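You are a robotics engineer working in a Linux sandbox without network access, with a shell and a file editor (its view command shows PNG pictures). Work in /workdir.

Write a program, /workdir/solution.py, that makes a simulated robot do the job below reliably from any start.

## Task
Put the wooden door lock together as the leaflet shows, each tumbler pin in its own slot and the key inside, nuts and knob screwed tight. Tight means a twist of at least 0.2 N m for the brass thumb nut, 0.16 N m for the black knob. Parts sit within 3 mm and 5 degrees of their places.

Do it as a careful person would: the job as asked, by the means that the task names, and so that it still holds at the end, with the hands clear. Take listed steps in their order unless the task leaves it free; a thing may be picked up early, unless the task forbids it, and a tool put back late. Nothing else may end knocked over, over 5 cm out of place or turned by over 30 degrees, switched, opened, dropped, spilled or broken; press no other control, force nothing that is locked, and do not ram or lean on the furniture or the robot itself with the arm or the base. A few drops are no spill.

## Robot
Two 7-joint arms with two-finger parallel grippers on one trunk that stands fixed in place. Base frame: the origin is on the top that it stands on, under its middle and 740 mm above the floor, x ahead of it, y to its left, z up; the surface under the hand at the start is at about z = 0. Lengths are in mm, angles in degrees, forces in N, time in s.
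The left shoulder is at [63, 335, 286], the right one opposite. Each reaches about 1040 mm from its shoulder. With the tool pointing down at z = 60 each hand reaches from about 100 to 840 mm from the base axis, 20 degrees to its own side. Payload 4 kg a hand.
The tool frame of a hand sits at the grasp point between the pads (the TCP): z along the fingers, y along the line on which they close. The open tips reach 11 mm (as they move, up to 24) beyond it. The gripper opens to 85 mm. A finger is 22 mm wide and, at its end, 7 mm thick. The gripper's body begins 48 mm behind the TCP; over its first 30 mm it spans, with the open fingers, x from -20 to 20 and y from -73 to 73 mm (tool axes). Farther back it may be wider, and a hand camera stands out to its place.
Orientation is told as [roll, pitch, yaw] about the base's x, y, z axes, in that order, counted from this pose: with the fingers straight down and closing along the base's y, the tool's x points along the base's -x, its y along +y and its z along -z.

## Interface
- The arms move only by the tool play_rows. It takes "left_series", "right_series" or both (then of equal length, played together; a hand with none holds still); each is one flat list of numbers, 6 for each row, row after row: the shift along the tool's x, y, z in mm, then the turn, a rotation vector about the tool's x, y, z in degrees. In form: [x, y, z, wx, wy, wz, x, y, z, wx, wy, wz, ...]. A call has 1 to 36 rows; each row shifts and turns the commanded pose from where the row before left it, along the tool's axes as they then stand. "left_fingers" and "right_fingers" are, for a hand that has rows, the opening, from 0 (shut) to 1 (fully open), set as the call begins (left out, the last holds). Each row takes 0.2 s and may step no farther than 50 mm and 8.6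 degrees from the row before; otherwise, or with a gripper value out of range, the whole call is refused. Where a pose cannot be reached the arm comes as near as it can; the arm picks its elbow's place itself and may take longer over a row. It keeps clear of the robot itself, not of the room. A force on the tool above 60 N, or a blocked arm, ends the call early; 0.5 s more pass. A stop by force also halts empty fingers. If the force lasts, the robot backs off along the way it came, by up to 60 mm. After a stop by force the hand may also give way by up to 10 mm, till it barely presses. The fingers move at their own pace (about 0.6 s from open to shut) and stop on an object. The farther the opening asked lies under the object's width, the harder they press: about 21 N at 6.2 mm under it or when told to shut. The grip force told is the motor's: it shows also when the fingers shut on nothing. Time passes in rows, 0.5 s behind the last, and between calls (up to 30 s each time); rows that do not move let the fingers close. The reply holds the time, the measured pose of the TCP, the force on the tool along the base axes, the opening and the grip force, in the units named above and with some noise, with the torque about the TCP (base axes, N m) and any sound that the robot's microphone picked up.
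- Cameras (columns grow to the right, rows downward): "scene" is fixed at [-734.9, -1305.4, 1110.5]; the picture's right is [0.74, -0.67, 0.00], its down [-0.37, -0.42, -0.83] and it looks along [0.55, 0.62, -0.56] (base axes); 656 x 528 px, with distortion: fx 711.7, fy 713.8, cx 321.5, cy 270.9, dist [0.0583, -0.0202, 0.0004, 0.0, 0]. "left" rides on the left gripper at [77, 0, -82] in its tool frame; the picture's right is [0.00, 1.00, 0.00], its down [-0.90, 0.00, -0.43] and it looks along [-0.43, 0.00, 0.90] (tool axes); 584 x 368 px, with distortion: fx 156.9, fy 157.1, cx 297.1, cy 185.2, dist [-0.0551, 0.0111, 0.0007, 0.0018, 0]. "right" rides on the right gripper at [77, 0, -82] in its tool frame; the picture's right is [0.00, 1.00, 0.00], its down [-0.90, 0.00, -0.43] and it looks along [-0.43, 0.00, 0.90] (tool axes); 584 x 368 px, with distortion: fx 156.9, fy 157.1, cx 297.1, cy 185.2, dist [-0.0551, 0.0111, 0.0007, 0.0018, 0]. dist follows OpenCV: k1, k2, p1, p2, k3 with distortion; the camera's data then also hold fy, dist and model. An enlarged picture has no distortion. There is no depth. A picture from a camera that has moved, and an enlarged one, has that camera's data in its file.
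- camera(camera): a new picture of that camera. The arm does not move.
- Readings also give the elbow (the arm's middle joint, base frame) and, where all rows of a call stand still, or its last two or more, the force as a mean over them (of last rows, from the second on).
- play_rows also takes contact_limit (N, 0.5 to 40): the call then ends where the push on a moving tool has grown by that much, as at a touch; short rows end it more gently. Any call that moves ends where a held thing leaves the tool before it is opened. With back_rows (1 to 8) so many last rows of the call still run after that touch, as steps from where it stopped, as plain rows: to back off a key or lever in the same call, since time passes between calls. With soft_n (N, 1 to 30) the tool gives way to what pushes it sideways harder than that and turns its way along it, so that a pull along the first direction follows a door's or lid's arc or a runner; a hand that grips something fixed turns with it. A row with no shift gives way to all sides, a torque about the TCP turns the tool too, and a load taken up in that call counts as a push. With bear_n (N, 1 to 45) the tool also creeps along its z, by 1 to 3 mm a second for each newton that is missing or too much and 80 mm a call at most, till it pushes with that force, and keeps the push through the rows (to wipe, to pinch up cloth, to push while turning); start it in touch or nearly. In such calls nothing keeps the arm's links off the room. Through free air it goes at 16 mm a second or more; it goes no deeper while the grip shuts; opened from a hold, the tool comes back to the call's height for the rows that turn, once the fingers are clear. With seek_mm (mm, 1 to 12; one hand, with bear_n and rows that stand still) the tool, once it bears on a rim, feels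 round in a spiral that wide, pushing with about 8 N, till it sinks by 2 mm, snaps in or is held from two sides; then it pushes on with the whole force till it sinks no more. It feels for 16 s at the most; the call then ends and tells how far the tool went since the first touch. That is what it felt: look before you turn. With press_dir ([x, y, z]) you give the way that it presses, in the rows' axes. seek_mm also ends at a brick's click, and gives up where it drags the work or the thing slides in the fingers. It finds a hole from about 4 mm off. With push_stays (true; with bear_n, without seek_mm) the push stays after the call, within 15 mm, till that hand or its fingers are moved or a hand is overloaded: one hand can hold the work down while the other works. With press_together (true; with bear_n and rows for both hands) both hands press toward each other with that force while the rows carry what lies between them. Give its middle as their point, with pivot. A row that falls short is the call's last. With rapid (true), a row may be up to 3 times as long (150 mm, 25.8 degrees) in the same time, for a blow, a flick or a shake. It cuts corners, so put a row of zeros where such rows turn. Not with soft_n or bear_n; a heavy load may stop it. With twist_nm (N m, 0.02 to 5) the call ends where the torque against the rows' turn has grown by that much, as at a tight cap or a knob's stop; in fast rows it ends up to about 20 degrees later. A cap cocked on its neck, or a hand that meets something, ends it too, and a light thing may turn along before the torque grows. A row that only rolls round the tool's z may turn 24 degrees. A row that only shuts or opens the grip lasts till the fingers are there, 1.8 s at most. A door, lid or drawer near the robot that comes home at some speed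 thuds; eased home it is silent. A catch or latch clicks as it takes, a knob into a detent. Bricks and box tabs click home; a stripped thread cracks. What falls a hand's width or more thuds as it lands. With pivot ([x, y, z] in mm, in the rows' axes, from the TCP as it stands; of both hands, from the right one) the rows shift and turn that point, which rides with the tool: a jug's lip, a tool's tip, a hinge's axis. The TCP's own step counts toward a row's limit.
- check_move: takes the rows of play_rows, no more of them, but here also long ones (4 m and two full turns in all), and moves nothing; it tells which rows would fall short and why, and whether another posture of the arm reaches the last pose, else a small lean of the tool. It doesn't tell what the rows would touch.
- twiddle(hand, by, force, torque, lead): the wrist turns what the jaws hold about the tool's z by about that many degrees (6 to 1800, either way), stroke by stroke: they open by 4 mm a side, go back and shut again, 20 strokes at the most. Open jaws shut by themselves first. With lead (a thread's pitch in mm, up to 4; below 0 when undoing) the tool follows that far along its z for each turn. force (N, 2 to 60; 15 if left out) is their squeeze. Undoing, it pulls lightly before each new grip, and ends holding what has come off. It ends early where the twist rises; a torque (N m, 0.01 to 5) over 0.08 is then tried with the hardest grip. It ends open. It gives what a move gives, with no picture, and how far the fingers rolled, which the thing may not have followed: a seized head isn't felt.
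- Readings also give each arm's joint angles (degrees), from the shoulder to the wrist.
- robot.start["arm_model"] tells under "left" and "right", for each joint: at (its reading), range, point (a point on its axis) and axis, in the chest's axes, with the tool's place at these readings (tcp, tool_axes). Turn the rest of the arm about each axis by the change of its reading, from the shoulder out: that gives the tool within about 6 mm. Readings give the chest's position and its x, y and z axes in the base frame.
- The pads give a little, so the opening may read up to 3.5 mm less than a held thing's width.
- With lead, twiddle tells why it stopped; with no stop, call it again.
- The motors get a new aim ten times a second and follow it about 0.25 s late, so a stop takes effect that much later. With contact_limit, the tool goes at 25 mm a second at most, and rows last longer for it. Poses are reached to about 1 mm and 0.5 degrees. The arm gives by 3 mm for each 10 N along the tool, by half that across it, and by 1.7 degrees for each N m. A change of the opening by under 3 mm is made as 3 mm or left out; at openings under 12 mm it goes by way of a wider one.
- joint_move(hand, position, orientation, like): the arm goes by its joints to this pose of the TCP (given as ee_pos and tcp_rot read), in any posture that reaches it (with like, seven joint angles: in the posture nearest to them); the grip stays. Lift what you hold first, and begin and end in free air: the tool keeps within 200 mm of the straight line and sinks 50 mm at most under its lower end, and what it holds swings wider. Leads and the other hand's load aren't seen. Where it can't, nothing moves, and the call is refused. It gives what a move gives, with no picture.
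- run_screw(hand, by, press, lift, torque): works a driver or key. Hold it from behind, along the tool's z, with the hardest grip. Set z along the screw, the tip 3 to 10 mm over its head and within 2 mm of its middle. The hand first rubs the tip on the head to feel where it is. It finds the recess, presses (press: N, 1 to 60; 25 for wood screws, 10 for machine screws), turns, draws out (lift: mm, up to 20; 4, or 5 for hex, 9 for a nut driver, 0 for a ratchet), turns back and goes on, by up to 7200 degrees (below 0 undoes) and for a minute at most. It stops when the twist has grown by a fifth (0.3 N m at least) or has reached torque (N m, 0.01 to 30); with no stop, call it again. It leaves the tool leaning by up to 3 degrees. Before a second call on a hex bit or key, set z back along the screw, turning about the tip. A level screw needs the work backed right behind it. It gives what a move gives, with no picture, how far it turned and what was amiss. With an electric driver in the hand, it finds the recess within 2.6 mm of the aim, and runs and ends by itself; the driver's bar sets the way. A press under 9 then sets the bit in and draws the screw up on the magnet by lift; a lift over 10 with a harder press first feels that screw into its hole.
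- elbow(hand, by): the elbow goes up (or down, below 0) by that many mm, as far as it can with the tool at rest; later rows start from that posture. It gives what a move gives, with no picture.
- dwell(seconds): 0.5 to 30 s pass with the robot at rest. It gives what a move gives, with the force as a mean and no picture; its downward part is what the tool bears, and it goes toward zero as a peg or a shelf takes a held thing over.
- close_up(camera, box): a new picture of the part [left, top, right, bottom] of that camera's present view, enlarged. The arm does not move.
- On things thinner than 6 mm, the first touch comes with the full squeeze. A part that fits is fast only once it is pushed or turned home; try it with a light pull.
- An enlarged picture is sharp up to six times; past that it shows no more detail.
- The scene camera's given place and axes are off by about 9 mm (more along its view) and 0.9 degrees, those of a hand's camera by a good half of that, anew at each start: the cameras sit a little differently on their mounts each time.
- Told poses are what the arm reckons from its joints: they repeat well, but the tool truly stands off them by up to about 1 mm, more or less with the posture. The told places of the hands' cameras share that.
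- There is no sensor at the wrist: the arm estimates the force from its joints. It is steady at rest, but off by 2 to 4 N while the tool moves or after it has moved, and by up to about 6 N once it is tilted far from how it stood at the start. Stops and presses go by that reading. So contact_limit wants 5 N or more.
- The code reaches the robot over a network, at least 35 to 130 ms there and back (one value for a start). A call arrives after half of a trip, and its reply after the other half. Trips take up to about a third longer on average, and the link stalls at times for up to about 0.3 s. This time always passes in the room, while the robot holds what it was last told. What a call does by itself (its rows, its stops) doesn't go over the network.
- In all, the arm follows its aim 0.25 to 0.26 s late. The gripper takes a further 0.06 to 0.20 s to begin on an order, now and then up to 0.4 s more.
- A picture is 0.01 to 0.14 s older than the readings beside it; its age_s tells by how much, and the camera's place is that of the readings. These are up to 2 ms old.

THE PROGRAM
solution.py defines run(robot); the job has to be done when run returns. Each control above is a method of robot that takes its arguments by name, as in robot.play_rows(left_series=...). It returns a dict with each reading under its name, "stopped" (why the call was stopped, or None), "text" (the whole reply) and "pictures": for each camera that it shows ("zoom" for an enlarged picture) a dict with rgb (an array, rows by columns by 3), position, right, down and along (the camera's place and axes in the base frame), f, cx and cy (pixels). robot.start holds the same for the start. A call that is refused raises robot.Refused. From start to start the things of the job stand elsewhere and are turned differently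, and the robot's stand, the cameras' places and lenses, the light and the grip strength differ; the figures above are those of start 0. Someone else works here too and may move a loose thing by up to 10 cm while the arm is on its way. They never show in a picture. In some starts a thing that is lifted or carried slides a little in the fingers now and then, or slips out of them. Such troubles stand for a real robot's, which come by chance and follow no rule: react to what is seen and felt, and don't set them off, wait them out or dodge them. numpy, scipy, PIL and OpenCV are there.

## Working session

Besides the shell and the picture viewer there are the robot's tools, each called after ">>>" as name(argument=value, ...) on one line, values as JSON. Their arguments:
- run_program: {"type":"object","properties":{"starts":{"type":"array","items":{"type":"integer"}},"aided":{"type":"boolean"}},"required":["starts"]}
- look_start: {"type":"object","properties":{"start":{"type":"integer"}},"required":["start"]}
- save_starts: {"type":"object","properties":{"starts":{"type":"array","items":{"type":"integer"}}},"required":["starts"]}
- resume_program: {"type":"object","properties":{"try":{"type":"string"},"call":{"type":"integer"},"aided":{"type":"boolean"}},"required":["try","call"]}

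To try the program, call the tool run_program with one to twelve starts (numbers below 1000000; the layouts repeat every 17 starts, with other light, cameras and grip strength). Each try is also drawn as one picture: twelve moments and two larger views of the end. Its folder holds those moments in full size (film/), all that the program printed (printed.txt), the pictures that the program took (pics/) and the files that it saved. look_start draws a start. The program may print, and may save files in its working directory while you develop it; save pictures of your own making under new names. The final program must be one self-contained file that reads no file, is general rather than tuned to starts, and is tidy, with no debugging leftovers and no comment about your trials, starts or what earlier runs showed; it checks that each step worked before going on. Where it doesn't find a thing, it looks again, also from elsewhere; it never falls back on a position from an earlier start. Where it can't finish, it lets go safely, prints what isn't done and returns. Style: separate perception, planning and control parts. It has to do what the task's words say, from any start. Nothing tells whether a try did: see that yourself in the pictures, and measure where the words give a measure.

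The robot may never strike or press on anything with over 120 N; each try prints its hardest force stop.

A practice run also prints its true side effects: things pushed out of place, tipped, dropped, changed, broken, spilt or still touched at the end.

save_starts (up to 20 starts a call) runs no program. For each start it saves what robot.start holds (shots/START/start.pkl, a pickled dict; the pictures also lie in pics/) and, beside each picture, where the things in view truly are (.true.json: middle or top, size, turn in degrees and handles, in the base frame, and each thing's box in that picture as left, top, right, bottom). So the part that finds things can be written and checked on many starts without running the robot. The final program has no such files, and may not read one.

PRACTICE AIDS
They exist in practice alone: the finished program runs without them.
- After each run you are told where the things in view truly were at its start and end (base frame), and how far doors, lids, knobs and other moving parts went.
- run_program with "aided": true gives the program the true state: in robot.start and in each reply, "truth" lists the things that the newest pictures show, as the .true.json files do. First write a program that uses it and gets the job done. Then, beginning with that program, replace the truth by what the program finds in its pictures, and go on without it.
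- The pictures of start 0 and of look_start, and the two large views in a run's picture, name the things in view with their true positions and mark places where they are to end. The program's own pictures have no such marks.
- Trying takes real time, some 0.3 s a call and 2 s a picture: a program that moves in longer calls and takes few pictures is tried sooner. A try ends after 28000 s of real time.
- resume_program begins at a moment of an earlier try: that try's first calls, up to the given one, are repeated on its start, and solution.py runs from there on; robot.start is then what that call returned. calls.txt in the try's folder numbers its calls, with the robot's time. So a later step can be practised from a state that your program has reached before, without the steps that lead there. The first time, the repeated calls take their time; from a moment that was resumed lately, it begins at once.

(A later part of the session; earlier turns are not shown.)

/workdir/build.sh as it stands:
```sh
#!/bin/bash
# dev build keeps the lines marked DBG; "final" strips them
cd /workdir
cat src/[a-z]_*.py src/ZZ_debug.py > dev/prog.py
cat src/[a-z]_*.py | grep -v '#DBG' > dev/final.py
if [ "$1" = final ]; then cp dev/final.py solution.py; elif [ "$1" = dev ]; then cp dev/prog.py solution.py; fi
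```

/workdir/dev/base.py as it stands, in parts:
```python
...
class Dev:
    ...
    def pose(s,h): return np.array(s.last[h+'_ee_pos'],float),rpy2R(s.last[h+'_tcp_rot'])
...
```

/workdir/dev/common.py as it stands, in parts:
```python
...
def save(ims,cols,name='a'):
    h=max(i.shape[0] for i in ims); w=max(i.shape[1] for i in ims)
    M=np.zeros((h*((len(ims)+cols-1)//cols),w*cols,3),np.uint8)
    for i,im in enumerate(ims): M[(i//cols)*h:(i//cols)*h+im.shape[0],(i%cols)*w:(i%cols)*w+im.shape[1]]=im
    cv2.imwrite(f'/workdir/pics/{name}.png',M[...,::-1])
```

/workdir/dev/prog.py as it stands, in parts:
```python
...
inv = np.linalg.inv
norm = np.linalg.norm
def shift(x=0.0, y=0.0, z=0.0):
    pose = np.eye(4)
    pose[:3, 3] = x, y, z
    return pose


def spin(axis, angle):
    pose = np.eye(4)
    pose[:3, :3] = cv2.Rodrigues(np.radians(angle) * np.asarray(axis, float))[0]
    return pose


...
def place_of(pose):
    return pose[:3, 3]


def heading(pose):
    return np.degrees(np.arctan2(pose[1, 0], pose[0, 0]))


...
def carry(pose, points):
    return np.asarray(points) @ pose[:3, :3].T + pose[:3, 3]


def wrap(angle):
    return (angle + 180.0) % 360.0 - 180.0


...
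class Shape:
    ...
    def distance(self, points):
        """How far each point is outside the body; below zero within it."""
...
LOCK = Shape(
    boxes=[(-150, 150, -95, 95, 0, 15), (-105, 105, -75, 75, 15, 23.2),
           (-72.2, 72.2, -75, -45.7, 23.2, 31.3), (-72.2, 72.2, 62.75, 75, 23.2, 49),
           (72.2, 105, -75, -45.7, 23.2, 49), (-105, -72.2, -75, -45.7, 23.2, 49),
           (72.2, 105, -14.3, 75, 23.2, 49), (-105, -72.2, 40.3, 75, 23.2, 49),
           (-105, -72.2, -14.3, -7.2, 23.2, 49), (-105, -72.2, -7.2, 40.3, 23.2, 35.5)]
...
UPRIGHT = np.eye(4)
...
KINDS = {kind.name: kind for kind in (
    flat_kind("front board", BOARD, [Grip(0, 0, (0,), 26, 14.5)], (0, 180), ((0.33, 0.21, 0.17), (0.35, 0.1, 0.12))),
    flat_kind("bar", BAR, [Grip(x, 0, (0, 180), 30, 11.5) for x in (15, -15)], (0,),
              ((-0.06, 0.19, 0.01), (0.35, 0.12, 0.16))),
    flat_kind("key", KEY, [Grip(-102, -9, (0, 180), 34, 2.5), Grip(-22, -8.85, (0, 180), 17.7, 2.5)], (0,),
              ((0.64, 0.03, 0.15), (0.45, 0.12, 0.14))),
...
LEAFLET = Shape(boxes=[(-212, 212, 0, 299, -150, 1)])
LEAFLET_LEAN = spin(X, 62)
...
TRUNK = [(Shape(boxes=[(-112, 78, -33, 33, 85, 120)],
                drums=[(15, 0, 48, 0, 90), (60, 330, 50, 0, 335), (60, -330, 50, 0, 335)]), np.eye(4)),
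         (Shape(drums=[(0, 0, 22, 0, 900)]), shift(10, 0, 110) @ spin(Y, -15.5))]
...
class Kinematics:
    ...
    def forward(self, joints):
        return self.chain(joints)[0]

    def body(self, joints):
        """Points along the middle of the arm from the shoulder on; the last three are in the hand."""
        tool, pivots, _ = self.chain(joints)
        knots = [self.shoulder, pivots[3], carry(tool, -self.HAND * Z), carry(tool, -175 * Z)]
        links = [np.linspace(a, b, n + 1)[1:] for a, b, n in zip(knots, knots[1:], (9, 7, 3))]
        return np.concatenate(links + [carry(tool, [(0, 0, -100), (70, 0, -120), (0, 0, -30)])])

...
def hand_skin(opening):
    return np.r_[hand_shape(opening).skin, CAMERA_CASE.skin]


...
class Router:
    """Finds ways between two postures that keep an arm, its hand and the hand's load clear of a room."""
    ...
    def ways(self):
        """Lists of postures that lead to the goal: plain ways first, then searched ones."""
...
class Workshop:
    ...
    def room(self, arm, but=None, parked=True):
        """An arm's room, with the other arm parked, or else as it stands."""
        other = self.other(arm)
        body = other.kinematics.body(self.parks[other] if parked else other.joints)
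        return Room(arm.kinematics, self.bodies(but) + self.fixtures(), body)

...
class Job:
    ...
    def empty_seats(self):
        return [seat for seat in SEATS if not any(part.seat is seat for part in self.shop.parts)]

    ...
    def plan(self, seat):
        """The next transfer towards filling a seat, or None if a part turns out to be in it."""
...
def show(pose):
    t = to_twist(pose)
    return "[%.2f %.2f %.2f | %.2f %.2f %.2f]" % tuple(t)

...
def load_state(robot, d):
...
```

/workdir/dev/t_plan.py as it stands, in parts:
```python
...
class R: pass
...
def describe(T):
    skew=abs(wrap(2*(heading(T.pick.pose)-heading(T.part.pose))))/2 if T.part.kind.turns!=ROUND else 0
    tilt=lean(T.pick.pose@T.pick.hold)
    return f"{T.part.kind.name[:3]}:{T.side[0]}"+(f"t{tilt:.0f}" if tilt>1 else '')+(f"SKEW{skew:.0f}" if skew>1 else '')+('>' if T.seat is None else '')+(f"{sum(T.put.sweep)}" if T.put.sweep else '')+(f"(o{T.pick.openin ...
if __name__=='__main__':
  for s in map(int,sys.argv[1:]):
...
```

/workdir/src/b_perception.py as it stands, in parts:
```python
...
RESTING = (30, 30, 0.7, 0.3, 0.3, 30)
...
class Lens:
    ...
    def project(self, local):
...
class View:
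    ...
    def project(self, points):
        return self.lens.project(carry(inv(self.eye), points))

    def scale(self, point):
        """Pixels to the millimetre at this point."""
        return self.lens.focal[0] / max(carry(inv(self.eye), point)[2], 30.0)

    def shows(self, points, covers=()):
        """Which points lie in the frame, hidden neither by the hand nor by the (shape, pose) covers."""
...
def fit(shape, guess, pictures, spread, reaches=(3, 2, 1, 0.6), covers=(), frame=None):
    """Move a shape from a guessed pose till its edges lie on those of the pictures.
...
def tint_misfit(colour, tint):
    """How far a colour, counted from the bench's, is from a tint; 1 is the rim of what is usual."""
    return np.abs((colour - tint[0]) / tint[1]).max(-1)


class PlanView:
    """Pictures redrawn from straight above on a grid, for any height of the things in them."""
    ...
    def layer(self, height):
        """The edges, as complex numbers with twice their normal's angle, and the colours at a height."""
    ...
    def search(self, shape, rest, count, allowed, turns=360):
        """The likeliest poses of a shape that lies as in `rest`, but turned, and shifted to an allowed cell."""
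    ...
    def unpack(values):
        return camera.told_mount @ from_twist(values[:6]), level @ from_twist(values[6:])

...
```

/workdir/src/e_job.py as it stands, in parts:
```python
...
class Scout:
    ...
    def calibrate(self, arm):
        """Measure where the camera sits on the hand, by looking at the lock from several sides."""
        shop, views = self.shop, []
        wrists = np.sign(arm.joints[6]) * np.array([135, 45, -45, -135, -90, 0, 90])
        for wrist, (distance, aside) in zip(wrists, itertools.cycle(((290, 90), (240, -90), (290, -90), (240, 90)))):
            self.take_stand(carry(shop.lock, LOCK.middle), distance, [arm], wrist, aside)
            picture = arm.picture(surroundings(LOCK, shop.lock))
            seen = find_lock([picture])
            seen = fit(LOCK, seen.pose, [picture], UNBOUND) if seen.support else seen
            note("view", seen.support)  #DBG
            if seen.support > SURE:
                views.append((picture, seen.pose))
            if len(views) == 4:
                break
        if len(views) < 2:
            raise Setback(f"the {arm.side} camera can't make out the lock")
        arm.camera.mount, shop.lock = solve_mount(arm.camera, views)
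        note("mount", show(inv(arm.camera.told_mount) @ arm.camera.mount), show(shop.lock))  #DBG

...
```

```bash
cd /workdir; awk '$1>320 && $1<470' runs/021_start40/log.txt | grep -v "lead" | sed 's/the commanded pose is now the measured one//; s/the commanded pose now lies on the row.s line, as far along as the tool got//' | cut -c1-150 | head -60
```

```text
  322.2 #196 below key [0.07 -0.17 0.41 | 0.00 -0.00 0.01] 0.72
  322.2 #196 kept 059_resting
  324.4 #197 gripped 34.0 42.2
  326.0 #199 held key [-0.13 0.05 -0.37 | 0.02 0.21 -0.12] 0.73 34.0
  326.0 #199 kept 060_held
  329.6 #202 held key [0.04 -0.00 -0.11 | -0.00 -0.03 0.01] 0.76 34.0
  329.6 #202 kept 061_held
  329.6 #203 lockfit [-0.07 -0.66 0.16 | 0.06 0.12 0.00] 0.94
  329.6 #203 kept 062_lockfit
  329.6 #203 off [-0.18 1.03 56.22 | -0.13 -0.01 -0.01]
  331.5 #205 held key [-0.13 0.03 -0.20 | -0.01 0.10 0.04] 0.73 34.0
  331.5 #205 kept 063_held
  331.5 #206 lockfit [-0.03 -0.95 0.06 | 0.14 0.07 -0.01] 0.95
  331.5 #206 kept 064_lockfit
  331.5 #206 off [-0.28 -0.12 18.12 | -0.22 -0.05 -0.15]
  336.5 #209 down False [0.07 0.44 0.75 | -0.22 -0.35 -0.15] [0.0, -0.7, 2.6]
  336.5 #210 held key [0.05 0.06 -0.08 | -0.00 -0.04 -0.03] 0.73 34.0
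  336.5 #210 kept 065_held
  336.5 #210 seated [0.11 0.42 0.75 | -0.23 -0.30 -0.12]
  342.2 #215 CHECK key [0.15 0.81 0.22 | -0.01 0.02 -0.00] 0.71
  342.2 #215 kept 066_check
  344.6 #217 lockfit [-0.12 -0.47 0.19 | 0.05 0.04 0.02] 0.91
  344.6 #217 kept 067_lockfit
  344.6 #218 CHECK bar [0.72 0.21 0.17 | 0.00 0.02 0.12] 0.83
  344.6 #218 kept 068_check
  344.6 #219 CHECK key [0.15 0.24 0.20 | -0.03 -0.02 -0.08] 0.79
  344.6 #219 kept 069_check
  344.6 #220 CHECK yellow pin [0.14 -0.58 0.00 | 0.00 0.01 -0.08] 1.0
  344.6 #220 kept 070_check
  344.6 #221 CHECK red pin [-0.50 0.19 -0.27 | -0.01 0.00 -0.03] 0.9
  344.6 #221 kept 071_check
  344.6 #222 CHECK cream pin [0.16 -0.16 -0.14 | -0.00 0.01 0.03] 0.96
  344.6 #222 kept 072_check
  344.6 #223 CHECK black pin [0.01 -0.62 -0.03 | -0.00 0.00 -0.11] 0.97
  344.6 #223 kept 073_check
  344.6 #223 PLAN front board left  tilt 55.0 55.0 28.73 85 36 None
  355.2 #227 resting front board [-0.81 -0.97 -0.07 | 0.06 0.01 -0.03] 0.79
  355.2 #227 kept 074_resting
  359.0 #230 below front board [0.24 0.23 0.03 | 0.12 0.21 -0.02] 0.84
  359.0 #230 kept 075_resting
  360.6 #231 gripped 27.6 43.1
  362.3 #233 held front board [-8.34 0.65 0.45 | -0.15 3.22 0.19] 0.31 26.4
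  362.3 #233 kept 076_held
  362.3 #233 SETBACK the front board can't be made out in the hand [884.70 -36.30 105.80 | 128.46 -61.07 66.91] 26.4
  370.3 #237   play left stopped in row 14 (left hand): the force on the tool changed by as much as was asked;  [2.2, 0.9, 0.7] [-0.34, 0.38, -0.16] 2
  379.2 #245 kept 077_wide
  399.4 #252 kept 080_wide
  414.2 #260 kept 084_wide
  414.2 #261 HUNT front board [917.54 -54.39 0.45 | -0.08 0.11 125.96] 0.79
  414.2 #261 PLAN front board left  tilt 55.0 55.0 30.72 46 36 None
  429.7 #264 resting front board [-0.18 -0.70 -0.03 | 0.24 -0.01 -0.30] 0.9
  429.7 #264 kept 086_resting
  433.5 #267 below front board [0.26 0.69 0.30 | -0.06 0.05 0.36] 0.75
  433.5 #267 kept 087_resting
  435.7 #268 gripped 26.0 42.3
  437.5 #270 held front board [0.45 -0.12 -0.22 | 0.13 0.01 0.02] 0.85 26.0
  437.5 #270 kept 088_held
  437.5 #270   way 3
  439.6 #271   REFUSED [ 10.8  53.9  -7.8  42.6 -54.7  52.7  82.6] [  51.83   13.87    0.    111.18  108.56   72.33 -150.53] it found no way there; no
  439.6 #271   way 3
```

```bash
cd /workdir; ls runs/021_start40/film | tr '\n' ' '; grep -E "PLAN|mount" runs/021_start40/log.txt | cut -c1-110; grep -E "mount|view" runs/021_start50/log.txt | cut -c1-120; python - <<'EOF'
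import cv2,glob,numpy as np
fs=sorted(glob.glob('/workdir/runs/021_start40/film/*.png')); ims=[cv2.imread(f) for f in fs]; print([i.shape for i in ims][:2], ims[-1].shape)
EOF
```

```text
00_0s.png 01_43s.png 02_119s.png 03_176s.png 04_246s.png 05_345s.png 06_543s.png 07_751s.png 08_930s.png 09_1088s.png 10_1347s.png 11_1509s.png    30.4 #13 mount [-0.00 -4.15 9.74 | -0.14 -0.29 -0.10] [590.48 -5.15 0.05 | 0.00 -0.01 0.00]
   56.1 #22 mount [3.23 3.34 0.93 | -0.79 -0.18 -0.20] [589.95 -4.81 0.01 | 0.00 0.00 -0.08]
   79.1 #38 PLAN bar left  tilt 0.0 0.0 8.53 50 40 None
  142.2 #64 PLAN red pin left  tilt 0.0 0.0 5.51 34 20 None
  170.8 #89 PLAN cream pin left  tilt 0.0 0.0 4.47 34 18 None
  201.3 #114 PLAN black pin left  tilt 0.0 0.0 7.47 34 18 None
  233.8 #139 PLAN yellow pin right  tilt 0.0 0.0 9.02 34 18 None
  277.5 #171 PLAN key right relay tilt 0.0 0.0 8.31 31.7 27.7 None
  315.4 #190 PLAN key right  tilt 0.0 0.0 1.74 54 44 None
  344.6 #223 PLAN front board left  tilt 55.0 55.0 28.73 85 36 None
  414.2 #261 PLAN front board left  tilt 55.0 55.0 30.72 46 36 None
  471.2 #288 PLAN nut right  tilt 0.0 0.0 18.23 45.5 35.5 [120, 120]
  623.8 #356   play right stopped in row 7 (right hand): the torque grew by the amount asked; the commanded po
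  631.6 #362   play right stopped in row 2 (right hand): the torque grew by the amount asked; the commanded po
  637.4 #367   play right stopped in row 2 (right hand): the torque grew by the amount asked; the commanded po
  643.4 #372   play right stopped in row 2 (right hand): the torque grew by the amount asked; the commanded po
  648.0 #377 PLAN nut right  tilt 12.0 12.0 21.26 45.5 35.5 [120, 120]
  698.3 #405   play right stopped in row 14 (right hand): the torque grew by the amount asked; the commanded p
  850.7 #455   play right stopped in row 7 (right hand): the torque grew by the amount asked; the commanded po
  856.6 #460   play right stopped in row 2 (right hand): the torque grew by the amount asked; the commanded po
  862.0 #465   play right stopped in row 2 (right hand): the torque grew by the amount asked; the commanded po
  868.8 #470   play right stopped in row 3 (right hand): the torque grew by the amount asked; the commanded po
  873.3 #475 PLAN nut left  tilt 0.0 0.0 20.33 45.5 35.5 [120, 120]
 1036.1 #543   play left stopped in row 8 (left hand): the torque grew by the amount asked; the commanded pose
 1043.1 #548   play left stopped in row 2 (left hand): the torque grew by the amount asked; the commanded pose
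 1048.3 #553   play left stopped in row 2 (left hand): the torque grew by the amount asked; the commanded pose
 1053.8 #558   play left stopped in row 2 (left hand): the torque grew by the amount asked; the commanded pose
 1059.8 #563 PLAN nut left  tilt 0.0 0.0 22.24 45.5 35.5 [120, 120]
 1222.4 #633   play left stopped in row 8 (left hand): the torque grew by the amount asked; the commanded pose
 1229.5 #638   play left stopped in row 2 (left hand): the torque grew by the amount asked; the commanded pose
 1234.8 #643   play left stopped in row 2 (left hand): the torque grew by the amount asked; the commanded pose
 1239.9 #648   play left stopped in row 3 (left hand): the torque grew by the amount asked; the commanded pose
 1244.5 #653 PLAN knob right  tilt 12.0 12.0 36.29 48.0 38.0 [60, 72]
 1365.1 #714   play right stopped in row 4 (right hand): the torque grew by the amount asked; the commanded po
 1482.2 #769   play right stopped in row 9 (right hand): the torque grew by the amount asked; the commanded po
 1488.8 #774   play right stopped in row 3 (right hand): the torque grew by the amount asked; the commanded po
 1495.0 #780   play right stopped in row 2 (right hand): the torque grew by the amount asked; the commanded po
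 1500.3 #785   play right stopped in row 3 (right hand): the torque grew by the amount asked; the commanded po
   13.4 #7 view 0.92
   19.4 #9 view 0.93
   26.0 #11 view 0.91
   32.0 #13 view 0.97
   32.0 #13 mount [-4.22 4.84 -5.02 | -0.10 -0.52 -0.03] [295.32 -140.16 -0.01 | 0.00 -0.00 -90.19]
   42.1 #16 view 0.89
   48.0 #18 view 0.9
   52.8 #20 view 0.93
   59.2 #22 view 0.92
   59.2 #22 mount [3.34 -0.06 -8.64 | -0.02 -0.46 -0.40] [294.99 -139.22 -0.01 | 0.00 0.00 -89.84]
  526.0 #317   play right stopped in row 11 (right hand): the torque grew by the amount asked; the commanded pose is now
  533.5 #322   play right stopped in row 2 (right hand): the torque grew by the amount asked; the commanded pose is now 
  538.4 #327   play right stopped in row 2 (right hand): the torque grew by the amount asked; the commanded pose is now 
  631.4 #380   play left stopped in row 2 (left hand): the torque grew by the amount asked; the commanded pose is now th
  662.6 #395   play left stopped in row 11 (left hand): the torque grew by the amount asked; the commanded pose is now t
  696.4 #411   play left stopped in row 4 (left hand): the torque grew by the amount asked; the commanded pose is now th
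  703.0 #416   play left stopped in row 6 (left hand): the torque grew by the amount asked; the commanded pose is now th
  711.6 #422   play left stopped in row 6 (left hand): the torque grew by the amount asked; the commanded pose is now th
  718.3 #427   play left stopped in row 2 (left hand): the torque grew by the amount asked; the commanded pose is now th
  723.3 #432   play left stopped in row 2 (left hand): the torque grew by the amount asked; the commanded pose is now th
  728.5 #437   play left stopped in row 4 (left hand): the torque grew by the amount asked; the commanded pose is now th
  776.8 #469   play right stopped in row 8 (right hand): the torque grew by the amount asked; the commanded pose is now 
  869.6 #516   play right stopped in row 7 (right hand): the torque grew by the amount asked; the commanded pose is now 
  876.4 #522   play right stopped in row 2 (right hand): the torque grew by the amount asked; the commanded pose is now 
  881.1 #527   play right stopped in row 2 (right hand): the torque grew by the amount asked; the commanded pose is now 
  886.5 #532   play right stopped in row 3 (right hand): the torque grew by the amount asked; the commanded pose is now 
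 1019.0 #605   play right stopped in row 11 (right hand): the torque grew by the amount asked; the commanded pose is now
 1026.5 #610   play right stopped in row 2 (right hand): the torque grew by the amount asked; the commanded pose is now 
 1031.4 #615   play right stopped in row 3 (right hand): the torque grew by the amount asked; the commanded pose is now 
 1037.2 #620   play right stopped in row 4 (right hand): the torque grew by the amount asked; the commanded pose is now 
 1084.2 #647   play left stopped in row 7 (left hand): the torque grew by the amount asked; the commanded pose is now th
 1114.6 #662   play left stopped in row 3 (left hand): the torque grew by the amount asked; the commanded pose is now th
 1170.5 #688   play left stopped in row 6 (left hand): the torque grew by the amount asked; the commanded pose is now th
 1177.0 #693   play left stopped in row 3 (left hand): the torque grew by the amount asked; the commanded pose is now th
 1200.0 #703   play left stopped in row 11 (left hand): the torque grew by the amount asked; the commanded pose is now t
 1207.8 #708   play left stopped in row 2 (left hand): the torque grew by the amount asked; the commanded pose is now th
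 1212.3 #713   play left stopped in row 2 (left hand): the torque grew by the amount asked; the commanded pose is now th
 1575.8 #898   play left stopped in row 2 (left hand): the torque grew by the amount asked; the commanded pose is now th
 1582.3 #903   play left stopped in row 1 (left hand): the torque grew by the amount asked; the commanded pose is now th
 1587.0 #908   play left stopped in row 2 (left hand): the torque grew by the amount asked; the commanded pose is now th
 1592.1 #913   play left stopped in row 2 (left hand): the torque grew by the amount asked; the commanded pose is now th
[(400, 640, 3), (400, 640, 3)] (400, 640, 3)
```

View /workdir/runs/021_start40/film.png

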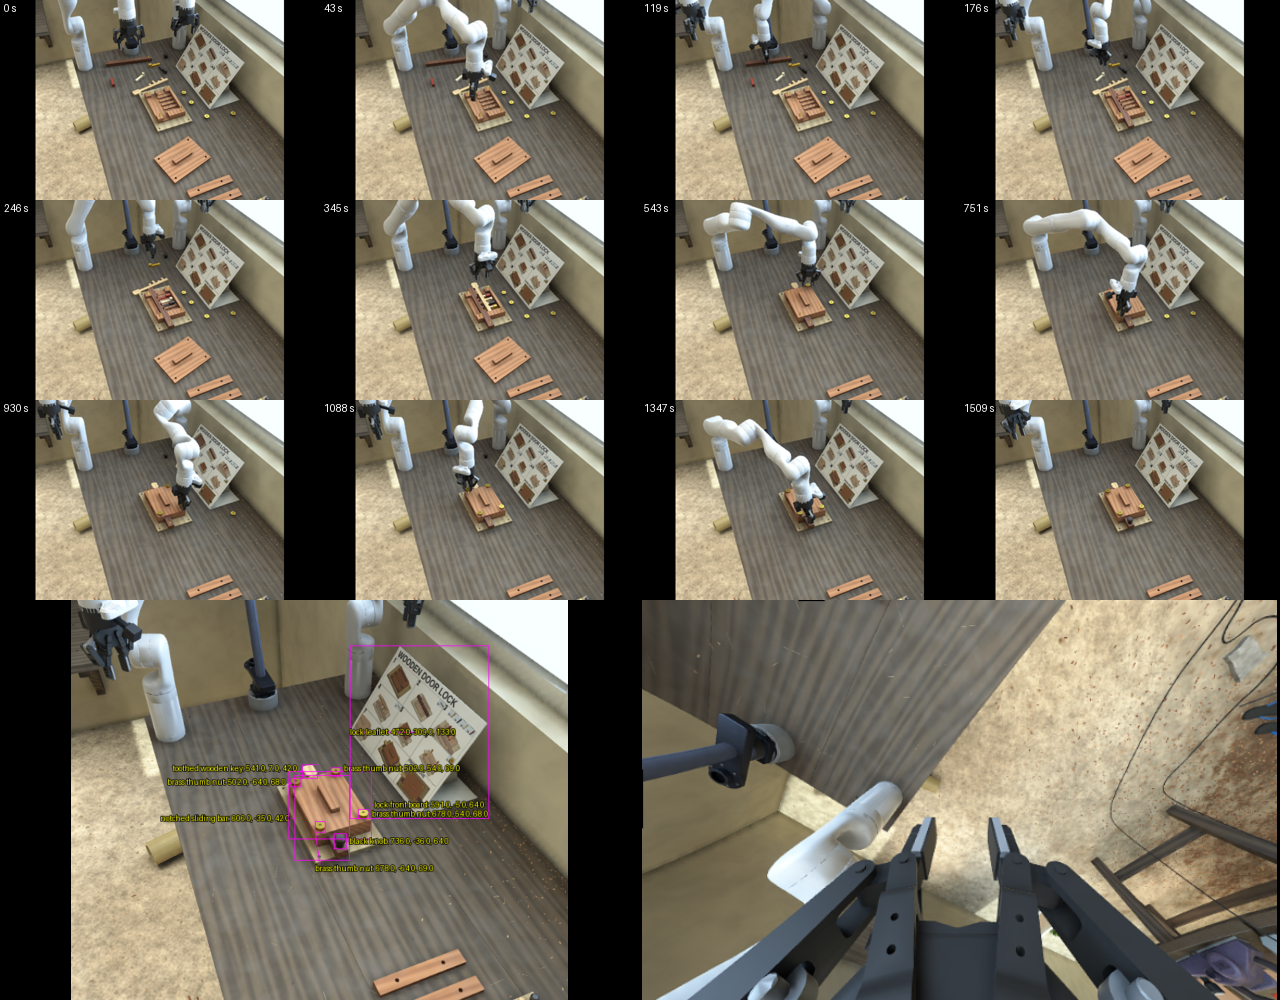

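```bash
cd /workdir; sed -i 's/note("mount"/note("MOUNT"/' src/e_job.py; python - <<'EOF'
import cv2,glob,numpy as np
fs=sorted(glob.glob('/workdir/runs/021_start40/film/*.png')); ims=[cv2.imread(f,0).astype(np.float32) for f in fs]
T=ims[0][130:190,420:470]
for f,i in zip(fs,ims):
    r=cv2.matchTemplate(i[120:200,410:480],T,cv2.TM_CCOEFF_NORMED); y,x=np.unravel_index(r.argmax(),r.shape); print(f.split('/')[-1],x-10,y-10,round(float(r.max()),2),end=' | ')
EOF
echo; awk '$1>1058 && $1<1110' runs/021_start40/log.txt | grep -v "kept" | cut -c1-130 | head; sed -n 563,575p runs/021_start40/calls.txt | tr '\n' ';'
```

```text
00_0s.png 0 0 1.0 | 01_43s.png 0 0 0.99 | 02_119s.png 0 0 0.99 | 03_176s.png 0 0 0.99 | 04_246s.png 0 0 0.99 | 05_345s.png 0 0 0.99 | 06_543s.png 0 0 0.99 | 07_751s.png 0 0 0.99 | 08_930s.png 0 0 0.99 | 09_1088s.png -2 -2 0.98 | 10_1347s.png -2 -2 0.98 | 11_1509s.png -2 -2 0.98 | 
 1059.8 #563 CHECK nut [0.57 -0.50 0.09 | 0.01 0.00 0.00] 0.98
 1059.8 #563 PLAN nut left  tilt 0.0 0.0 22.24 45.5 35.5 [120, 120]
 1068.7 #567 resting nut [-0.38 -0.47 0.03 | -0.00 0.01 0.02] 0.97
 1072.5 #570 below nut [-0.26 0.23 0.46 | -0.01 0.01 0.00] 0.98
 1074.4 #571 gripped 25.6 42.8
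 1076.0 #573 held nut [-0.76 0.32 -0.19 | -0.00 -0.03 0.00] 1.0 25.6
 1084.8 #576 held nut [0.01 0.01 -0.09 | -0.01 -0.05 -0.00] 1.0 25.6
 1084.8 #577 lockfit [-0.21 -0.48 0.96 | -0.08 -0.11 0.11] 0.96
 1084.8 #577 off [0.50 -0.14 30.68 | -0.16 -0.31 -0.13]
 1086.2 #579 held nut [0.06 -0.01 -0.09 | -0.00 -0.05 -0.00] 1.0 25.6
563 1059.9 s close_up;564 1063.4 s joint_move;565 1067.5 s joint_move;566 1068.7 s play_rows;567 1068.8 s close_up;568 1070.0 s play_rows;569 1072.5 s play_rows;570 1072.6 s close_up;571 1074.4 s play_rows;572 1076.0 s play_rows;573 1076.2 s close_up;574 1080.8 s joint_move;575 1084.8 s joint_move;
```

```bash
cd /workdir; ./build.sh; ls runs/021_start40/st | tr '\n' ' '; cat > dev/t_state.py <<'EOF'
from t_plan import *
def load(run,st):
    r=R(); r.Refused=Exception
    return load_state(r,pickle.load(open(f'/workdir/runs/{run}/st/{st}.pkl','rb')))
if __name__=='__main__':
    job,_=load('021_start40','0563'); shop=job.shop
    true=shift(481,308)@spin(Z,1)@shift(0,-96,0)@LEAFLET_LEAN
    print('leaflet',show(inv(true)@shop.leaflet))
    T=job.plan(job.empty_seats()[0]); arm=shop.arms[T.side]; K=arm.kinematics
    print(describe(T),T.pick.posture,T.put.posture,show(T.pick.pose@T.pick.hold))
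    def report(start,way,opening,load):
        for a,b in zip([start]+way,way):
            print('leg',a,b)
            for j in np.linspace(a,b,9):
                tool=K.forward(j); body=K.body(j); d=LEAFLET.distance(carry(inv(true),body[:-3]))
                print('  ',place_of(tool).round(),'hand',round(LEAFLET.distance(carry(inv(true)@tool,hand_skin(opening))).min()),'link',d.argmin(),round(d.min()-46))
    w=next(Router(shop.room(arm,parked=False),arm.joints,T.pick.posture,36).ways()); report(arm.joints,w,36,None)
    T.part.pose=None
    w=next(Router(shop.room(arm,parked=False),T.pick.posture,T.put.posture,26).ways()); report(T.pick.posture,w,26,None)
EOF
cd dev; python t_state.py
```

```text
0038.pkl 0064.pkl 0089.pkl 0114.pkl 0139.pkl 0171.pkl 0190.pkl 0223.pkl 0233h.pkl 0261.pkl 0288.pkl 0377.pkl 0475.pkl 0563.pkl 0653.pkl leaflet [0.33 -0.74 1.39 | 0.00 0.25 0.14]
nut:l240 [ 1.44 70.41  0.   24.38 -0.   85.21 -1.35] [41.72 47.68 -0.   69.08  0.   63.24  3.36] [769.43 312.15 26.21 | -180.00 0.15 0.00]
leg [ 31.6  61.7  25.1  41.1 -22.1  80.2 -88.6] [11.76 47.41 -7.89 38.33  1.93 82.75  6.41]
   [678.  54. 119.] hand 139 link 2 111
   [684.  63. 137.] hand 142 link 2 109
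   [689.  72. 156.] hand 153 link 2 109
   [694.  82. 177.] hand 161 link 2 109
   [700.  92. 199.] hand 160 link 2 109
   [705. 103. 221.] hand 160 link 2 111
   [709. 114. 245.] hand 161 link 2 112
   [713. 126. 269.] hand 160 link 2 114
   [717. 138. 294.] hand 162 link 2 117
leg [11.76 47.41 -7.89 38.33  1.93 82.75  6.41] [ 1.44 70.41  0.   24.38 -0.   85.21 -1.35]
   [717. 138. 294.] hand 162 link 2 117
   [729. 158. 270.] hand 136 link 2 109
   [740. 179. 246.] hand 111 link 2 102
   [750. 201. 221.] hand 88 link 2 94
   [757. 222. 195.] hand 68 link 3 86
   [763. 244. 169.] hand 42 link 3 76
   [767. 267. 144.] hand 23 link 3 66
   [769. 289. 117.] hand 21 link 18 55
   [770. 311.  91.] hand 22 link 18 41
leg [ 1.44 70.41  0.   24.38 -0.   85.21 -1.35] [21.58 54.81 -0.   46.73  0.   78.46  1.  ]
   [770. 311.  91.] hand 22 link 18 41
   [763. 280. 100.] hand 16 link 18 54
   [754. 250. 109.] hand 17 link 3 63
   [743. 220. 117.] hand 41 link 3 71
   [731. 192. 125.] hand 52 link 3 80
   [717. 164. 133.] hand 73 link 2 89
   [701. 138. 141.] hand 97 link 2 96
   [684. 113. 149.] hand 123 link 2 102
   [666.  89. 156.] hand 147 link 2 109
leg [21.58 54.81 -0.   46.73  0.   78.46  1.  ] [41.72 47.68 -0.   69.08  0.   63.24  3.36]
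   [666.  89. 156.] hand 147 link 2 109
   [649.  65. 151.] hand 166 link 2 114
   [631.  42. 146.] hand 184 link 2 119
   [612.  21. 141.] hand 200 link 2 124
   [591.   1. 137.] hand 216 link 2 128
   [570. -18. 132.] hand 231 link 1 132
   [548. -35. 127.] hand 244 link 1 136
   [525. -51. 123.] hand 256 link 1 139
   [501. -65. 118.] hand 267 link 1 142
```

```bash
cd /workdir/dev; grep -E "stock" ../runs/021_start44/log.txt | cut -c1-110 | grep -v "nut\|red\|cream\|yell"; cat > t_black.py <<'EOF'
from common import *
run=sys.argv[1]; pose=shift(*map(float,sys.argv[2:4]))@spin(Z,float(sys.argv[4])); kind=KINDS[sys.argv[5]]
ims=[]
for f in sorted(glob.glob(f'/workdir/runs/{run}/k/*stock.pkl')):
    d=pickle.load(open(f,'rb')); P=[unpack(p) for p in d['pictures']]
    for i,p in enumerate(P):
        if p.shows(carry(pose,kind.shape.core),TRUNK).mean()>0.5:
            s=fit(kind.shape,pose,[p],RESTING,(4,2,1,0.6)); c=p.project(carry(pose,[kind.shape.middle]))[0].astype(int)
            print(f[-13:],i,'scale %.2f'%p.scale(place_of(pose)),'sup %.2f'%s.support,c)
            im=cv2.getRectSubPix(p.rgb,(146,122),tuple(map(float,c))); ims.append(cv2.resize(im,None,fx=2,fy=2,interpolation=cv2.INTER_CUBIC))
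save(ims,4)
EOF
python t_black.py 021_start44 192 333 -108 "black pin"
```

```text
   92.2 #40 kept 001_stock
   92.2 #40 stock front board [235.15 -425.60 0.28 | 0.34 0.13 77.11] 0.89
   92.2 #40 stock bar [483.63 288.69 -0.43 | -0.26 0.01 -4.98] 0.63
   92.2 #40 stock key [300.25 94.67 0.08 | -0.01 -0.03 16.03] 0.78
   92.2 #40 stock black pin [169.82 -344.16 0.03 | 0.01 0.01 166.93] 0.27
   92.2 #40 stock knob [481.52 51.21 -0.20 | -0.10 -0.01 -90.21] 0.84
  273.6 #147 kept 036_stock
  465.2 #229 kept 068_stock
  696.4 #317 kept 099_stock
001_stock.pkl 5 scale 0.72 sup 0.84 [586 271]
001_stock.pkl 6 scale 0.62 sup 0.59 [232 271]
001_stock.pkl 7 scale 0.84 sup 0.88 [  5 300]
036_stock.pkl 0 scale 0.97 sup 0.70 [462 182]
036_stock.pkl 3 scale 0.85 sup 0.72 [577  64]
036_stock.pkl 5 scale 0.73 sup 0.74 [243 173]
068_stock.pkl 2 scale 0.81 sup 0.84 [578 101]
068_stock.pkl 7 scale 0.89 sup 0.75 [369 250]
099_stock.pkl 2 scale 0.94 sup 0.79 [182 203]
```

View /workdir/pics/a.png

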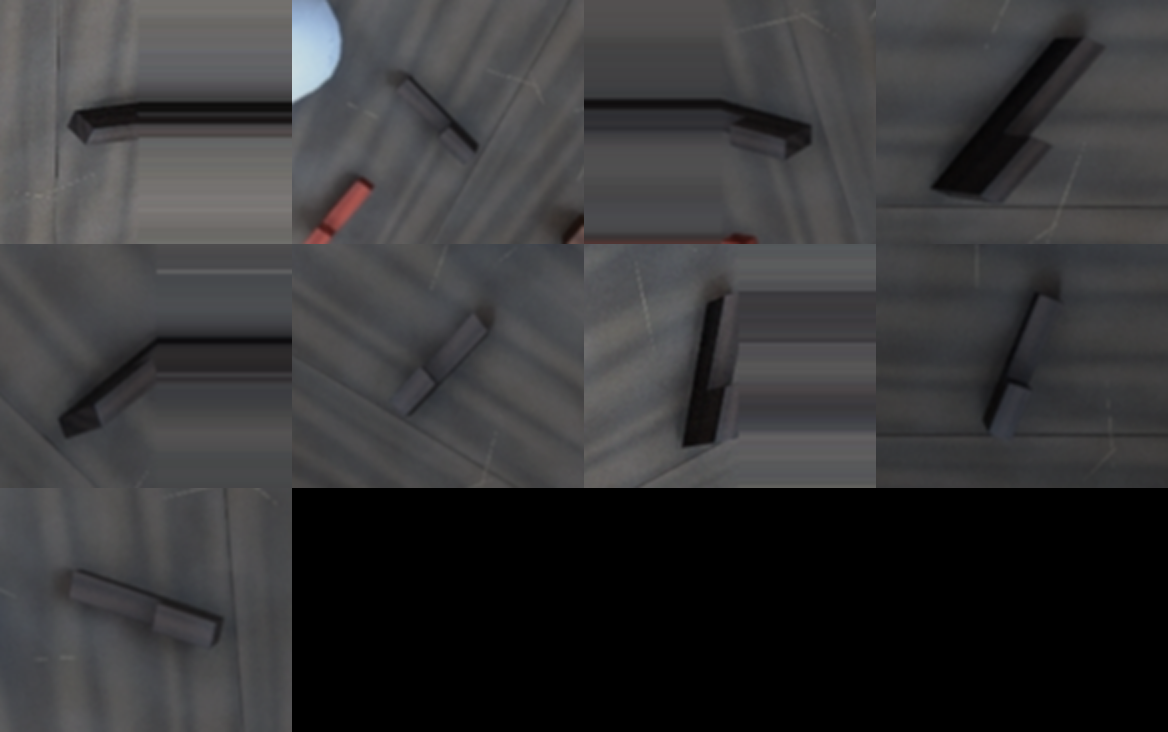

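```bash
cd /workdir/dev; cat > t_black2.py <<'EOF'
from common import *
run=sys.argv[1]; pose=shift(*map(float,sys.argv[2:4]))@spin(Z,float(sys.argv[4])); kind=KINDS[sys.argv[5]]
ims=[]
for f in sorted(glob.glob(f'/workdir/runs/{run}/k/*stock.pkl')):
    d=pickle.load(open(f,'rb')); P=[unpack(p) for p in d['pictures']]
    covers=[(LOCK,d['lock']),(LEAFLET,d['leaflet'])]+TRUNK
    plan=PlanView(P,d['lock'],(-720,-300),(470,400),2.0,covers)
    c=((carry(inv(d['lock']),place_of(pose))[:2]-plan.low)/2).round().astype(int)
    e,col,shown=plan.layer(12.0)
    print('colour',col[c[0],c[1]],'misfit',tint_misfit(col[c[0],c[1]],kind.tint),'allowed share',(shown&(tint_misfit(col,kind.tint)<1.3)).mean())
    allowed=cv2.dilate((shown&(tint_misfit(col,kind.tint)<1.3)).astype(np.uint8),np.ones((3,3)))>0
    t0=time.time(); G=plan.search(kind.shape,UPRIGHT,60,allowed); print('ranks',[(i,round(wrap(heading(g)-heading(pose)))) for i,g in enumerate(G) if norm(place_of(g)-place_of(pose))<15],len(G),round(time.time()-t0,1))
    im=np.clip(np.abs(e)*400,0,255).astype(np.uint8); im=cv2.cvtColor(im,cv2.COLOR_GRAY2RGB)
    for i,g in enumerate(G[:30]):
        q=((carry(inv(d['lock']),place_of(g))[:2]-plan.low)/2).astype(int); cv2.circle(im,(q[1],q[0]),3,(255,0,0) if i<8 else (0,160,255),-1)
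    cv2.circle(im,(c[1],c[0]),24,(0,255,0),1); ims.append(im)
save(ims[:3],3)
EOF
python t_black2.py 021_start44 192 333 -108 "black pin"
```

```text
colour [-0.3  -0.02 -0.09] misfit 0.31878866571857756 allowed share 0.6463529411764706
ranks [(28, -179), (33, -1)] 60 3.0
colour [-0.22 -0.03 -0.09] misfit 0.26939882918379754 allowed share 0.6770612244897959
ranks [(26, -1), (49, 177)] 60 3.1
colour [-0.41 -0.02 -0.08] misfit 0.35347516284103014 allowed share 0.6645906362545018
ranks [(10, -1)] 60 3.2
colour [-0.16 -0.01 -0.07] misfit 0.41164589004887875 allowed share 0.6665402160864345
ranks [(2, -1), (3, 177), (54, 177)] 60 3.0
```

View /workdir/pics/a.png

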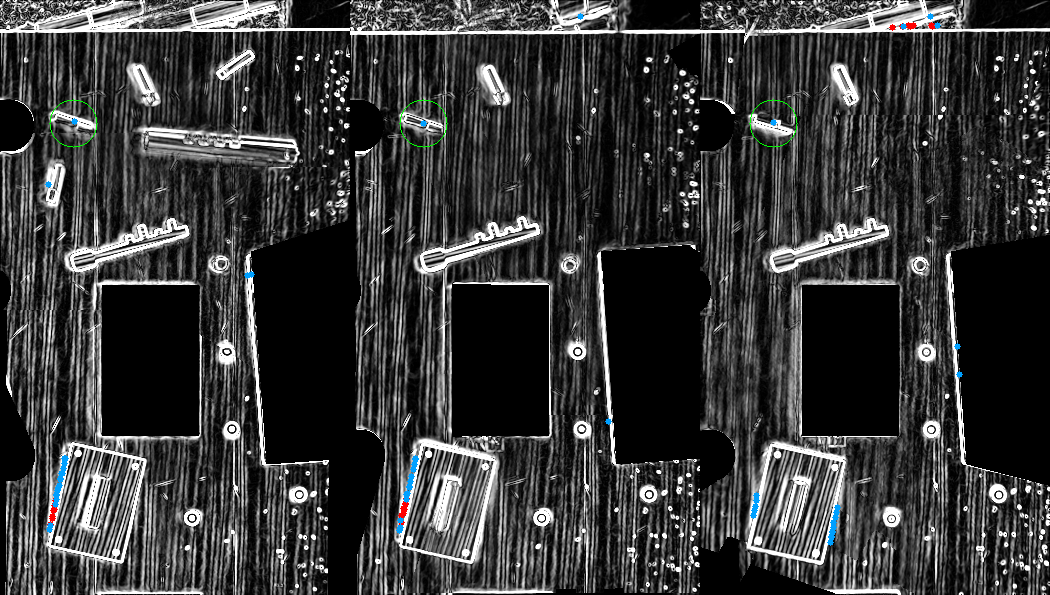

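```bash
cd /workdir; ls; wc -l src/*.py solution.py; cat build.sh; cat dev/ed.py; cat dev/s.sh; cat dev/mkresume.py
```

```text
build.sh
dev
pics
runs
shots
solution.py
src
start0
tmp1.py
    61 src/ZZ_debug.py
   333 src/a_models.py
   443 src/b_perception.py
   460 src/c_planning.py
   154 src/d_control.py
   585 src/e_job.py
  2036 solution.py
  4072 total
#!/bin/bash
# dev build keeps the lines marked DBG; "final" strips them
cd /workdir
cat src/[a-z]_*.py src/ZZ_debug.py > dev/prog.py
cat src/[a-z]_*.py | grep -v '#DBG' > dev/final.py
if [ "$1" = final ]; then cp dev/final.py solution.py; elif [ "$1" = dev ]; then cp dev/prog.py solution.py; fi
a,b,c,d,e=[f'/workdir/src/{n}.py' for n in ('a_models','b_perception','c_planning','d_control','e_job')]
def sub(path, old, new):
    s=open(path).read()
    assert s.count(old)==1, (path, old, s.count(old))
    open(path,'w').write(s.replace(old,new))
def span(path, first, after, new):
    s=open(path).read()
    assert s.count(first)==1, (first, s.count(first))
    i=s.index(first); j=s.index(after,i) if after else len(s)
    open(path,'w').write(s[:i]+new+s[j:])
#!/bin/bash
# short summary of the runs with this prefix
for d in /workdir/runs/$1*; do echo "== $(basename $d) t=$(tail -1 $d/log.txt | cut -c1-14) | $(tail -1 $d/printed.txt | cut -c1-200)"; grep -E "SETBACK|FAILED|HUNT|HEARD|seek|REFUSED" $d/log.txt | cut -c1-${2:-170}; done
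# usage: mkresume.py RUN STATE [file with extra code that may use job, shop, scout, handling]
import sys,base64,subprocess,textwrap
subprocess.run('/workdir/build.sh')
blob=base64.b64encode(open(f'/workdir/runs/{sys.argv[1]}/st/{sys.argv[2]}.pkl','rb').read()).decode()
body=open(sys.argv[3]).read() if len(sys.argv)>3 else 'if handling: handling.back_out()\njob.assemble()\njob.withdraw()\n'
open('/workdir/solution.py','w').write(open('/workdir/dev/prog.py').read()+f'''

def run(robot):
    import base64
    job, handling = load_state(robot, pickle.loads(base64.b64decode("{blob}")))
    shop, scout = job.shop, job.scout
'''+textwrap.indent(body,'    '))
```

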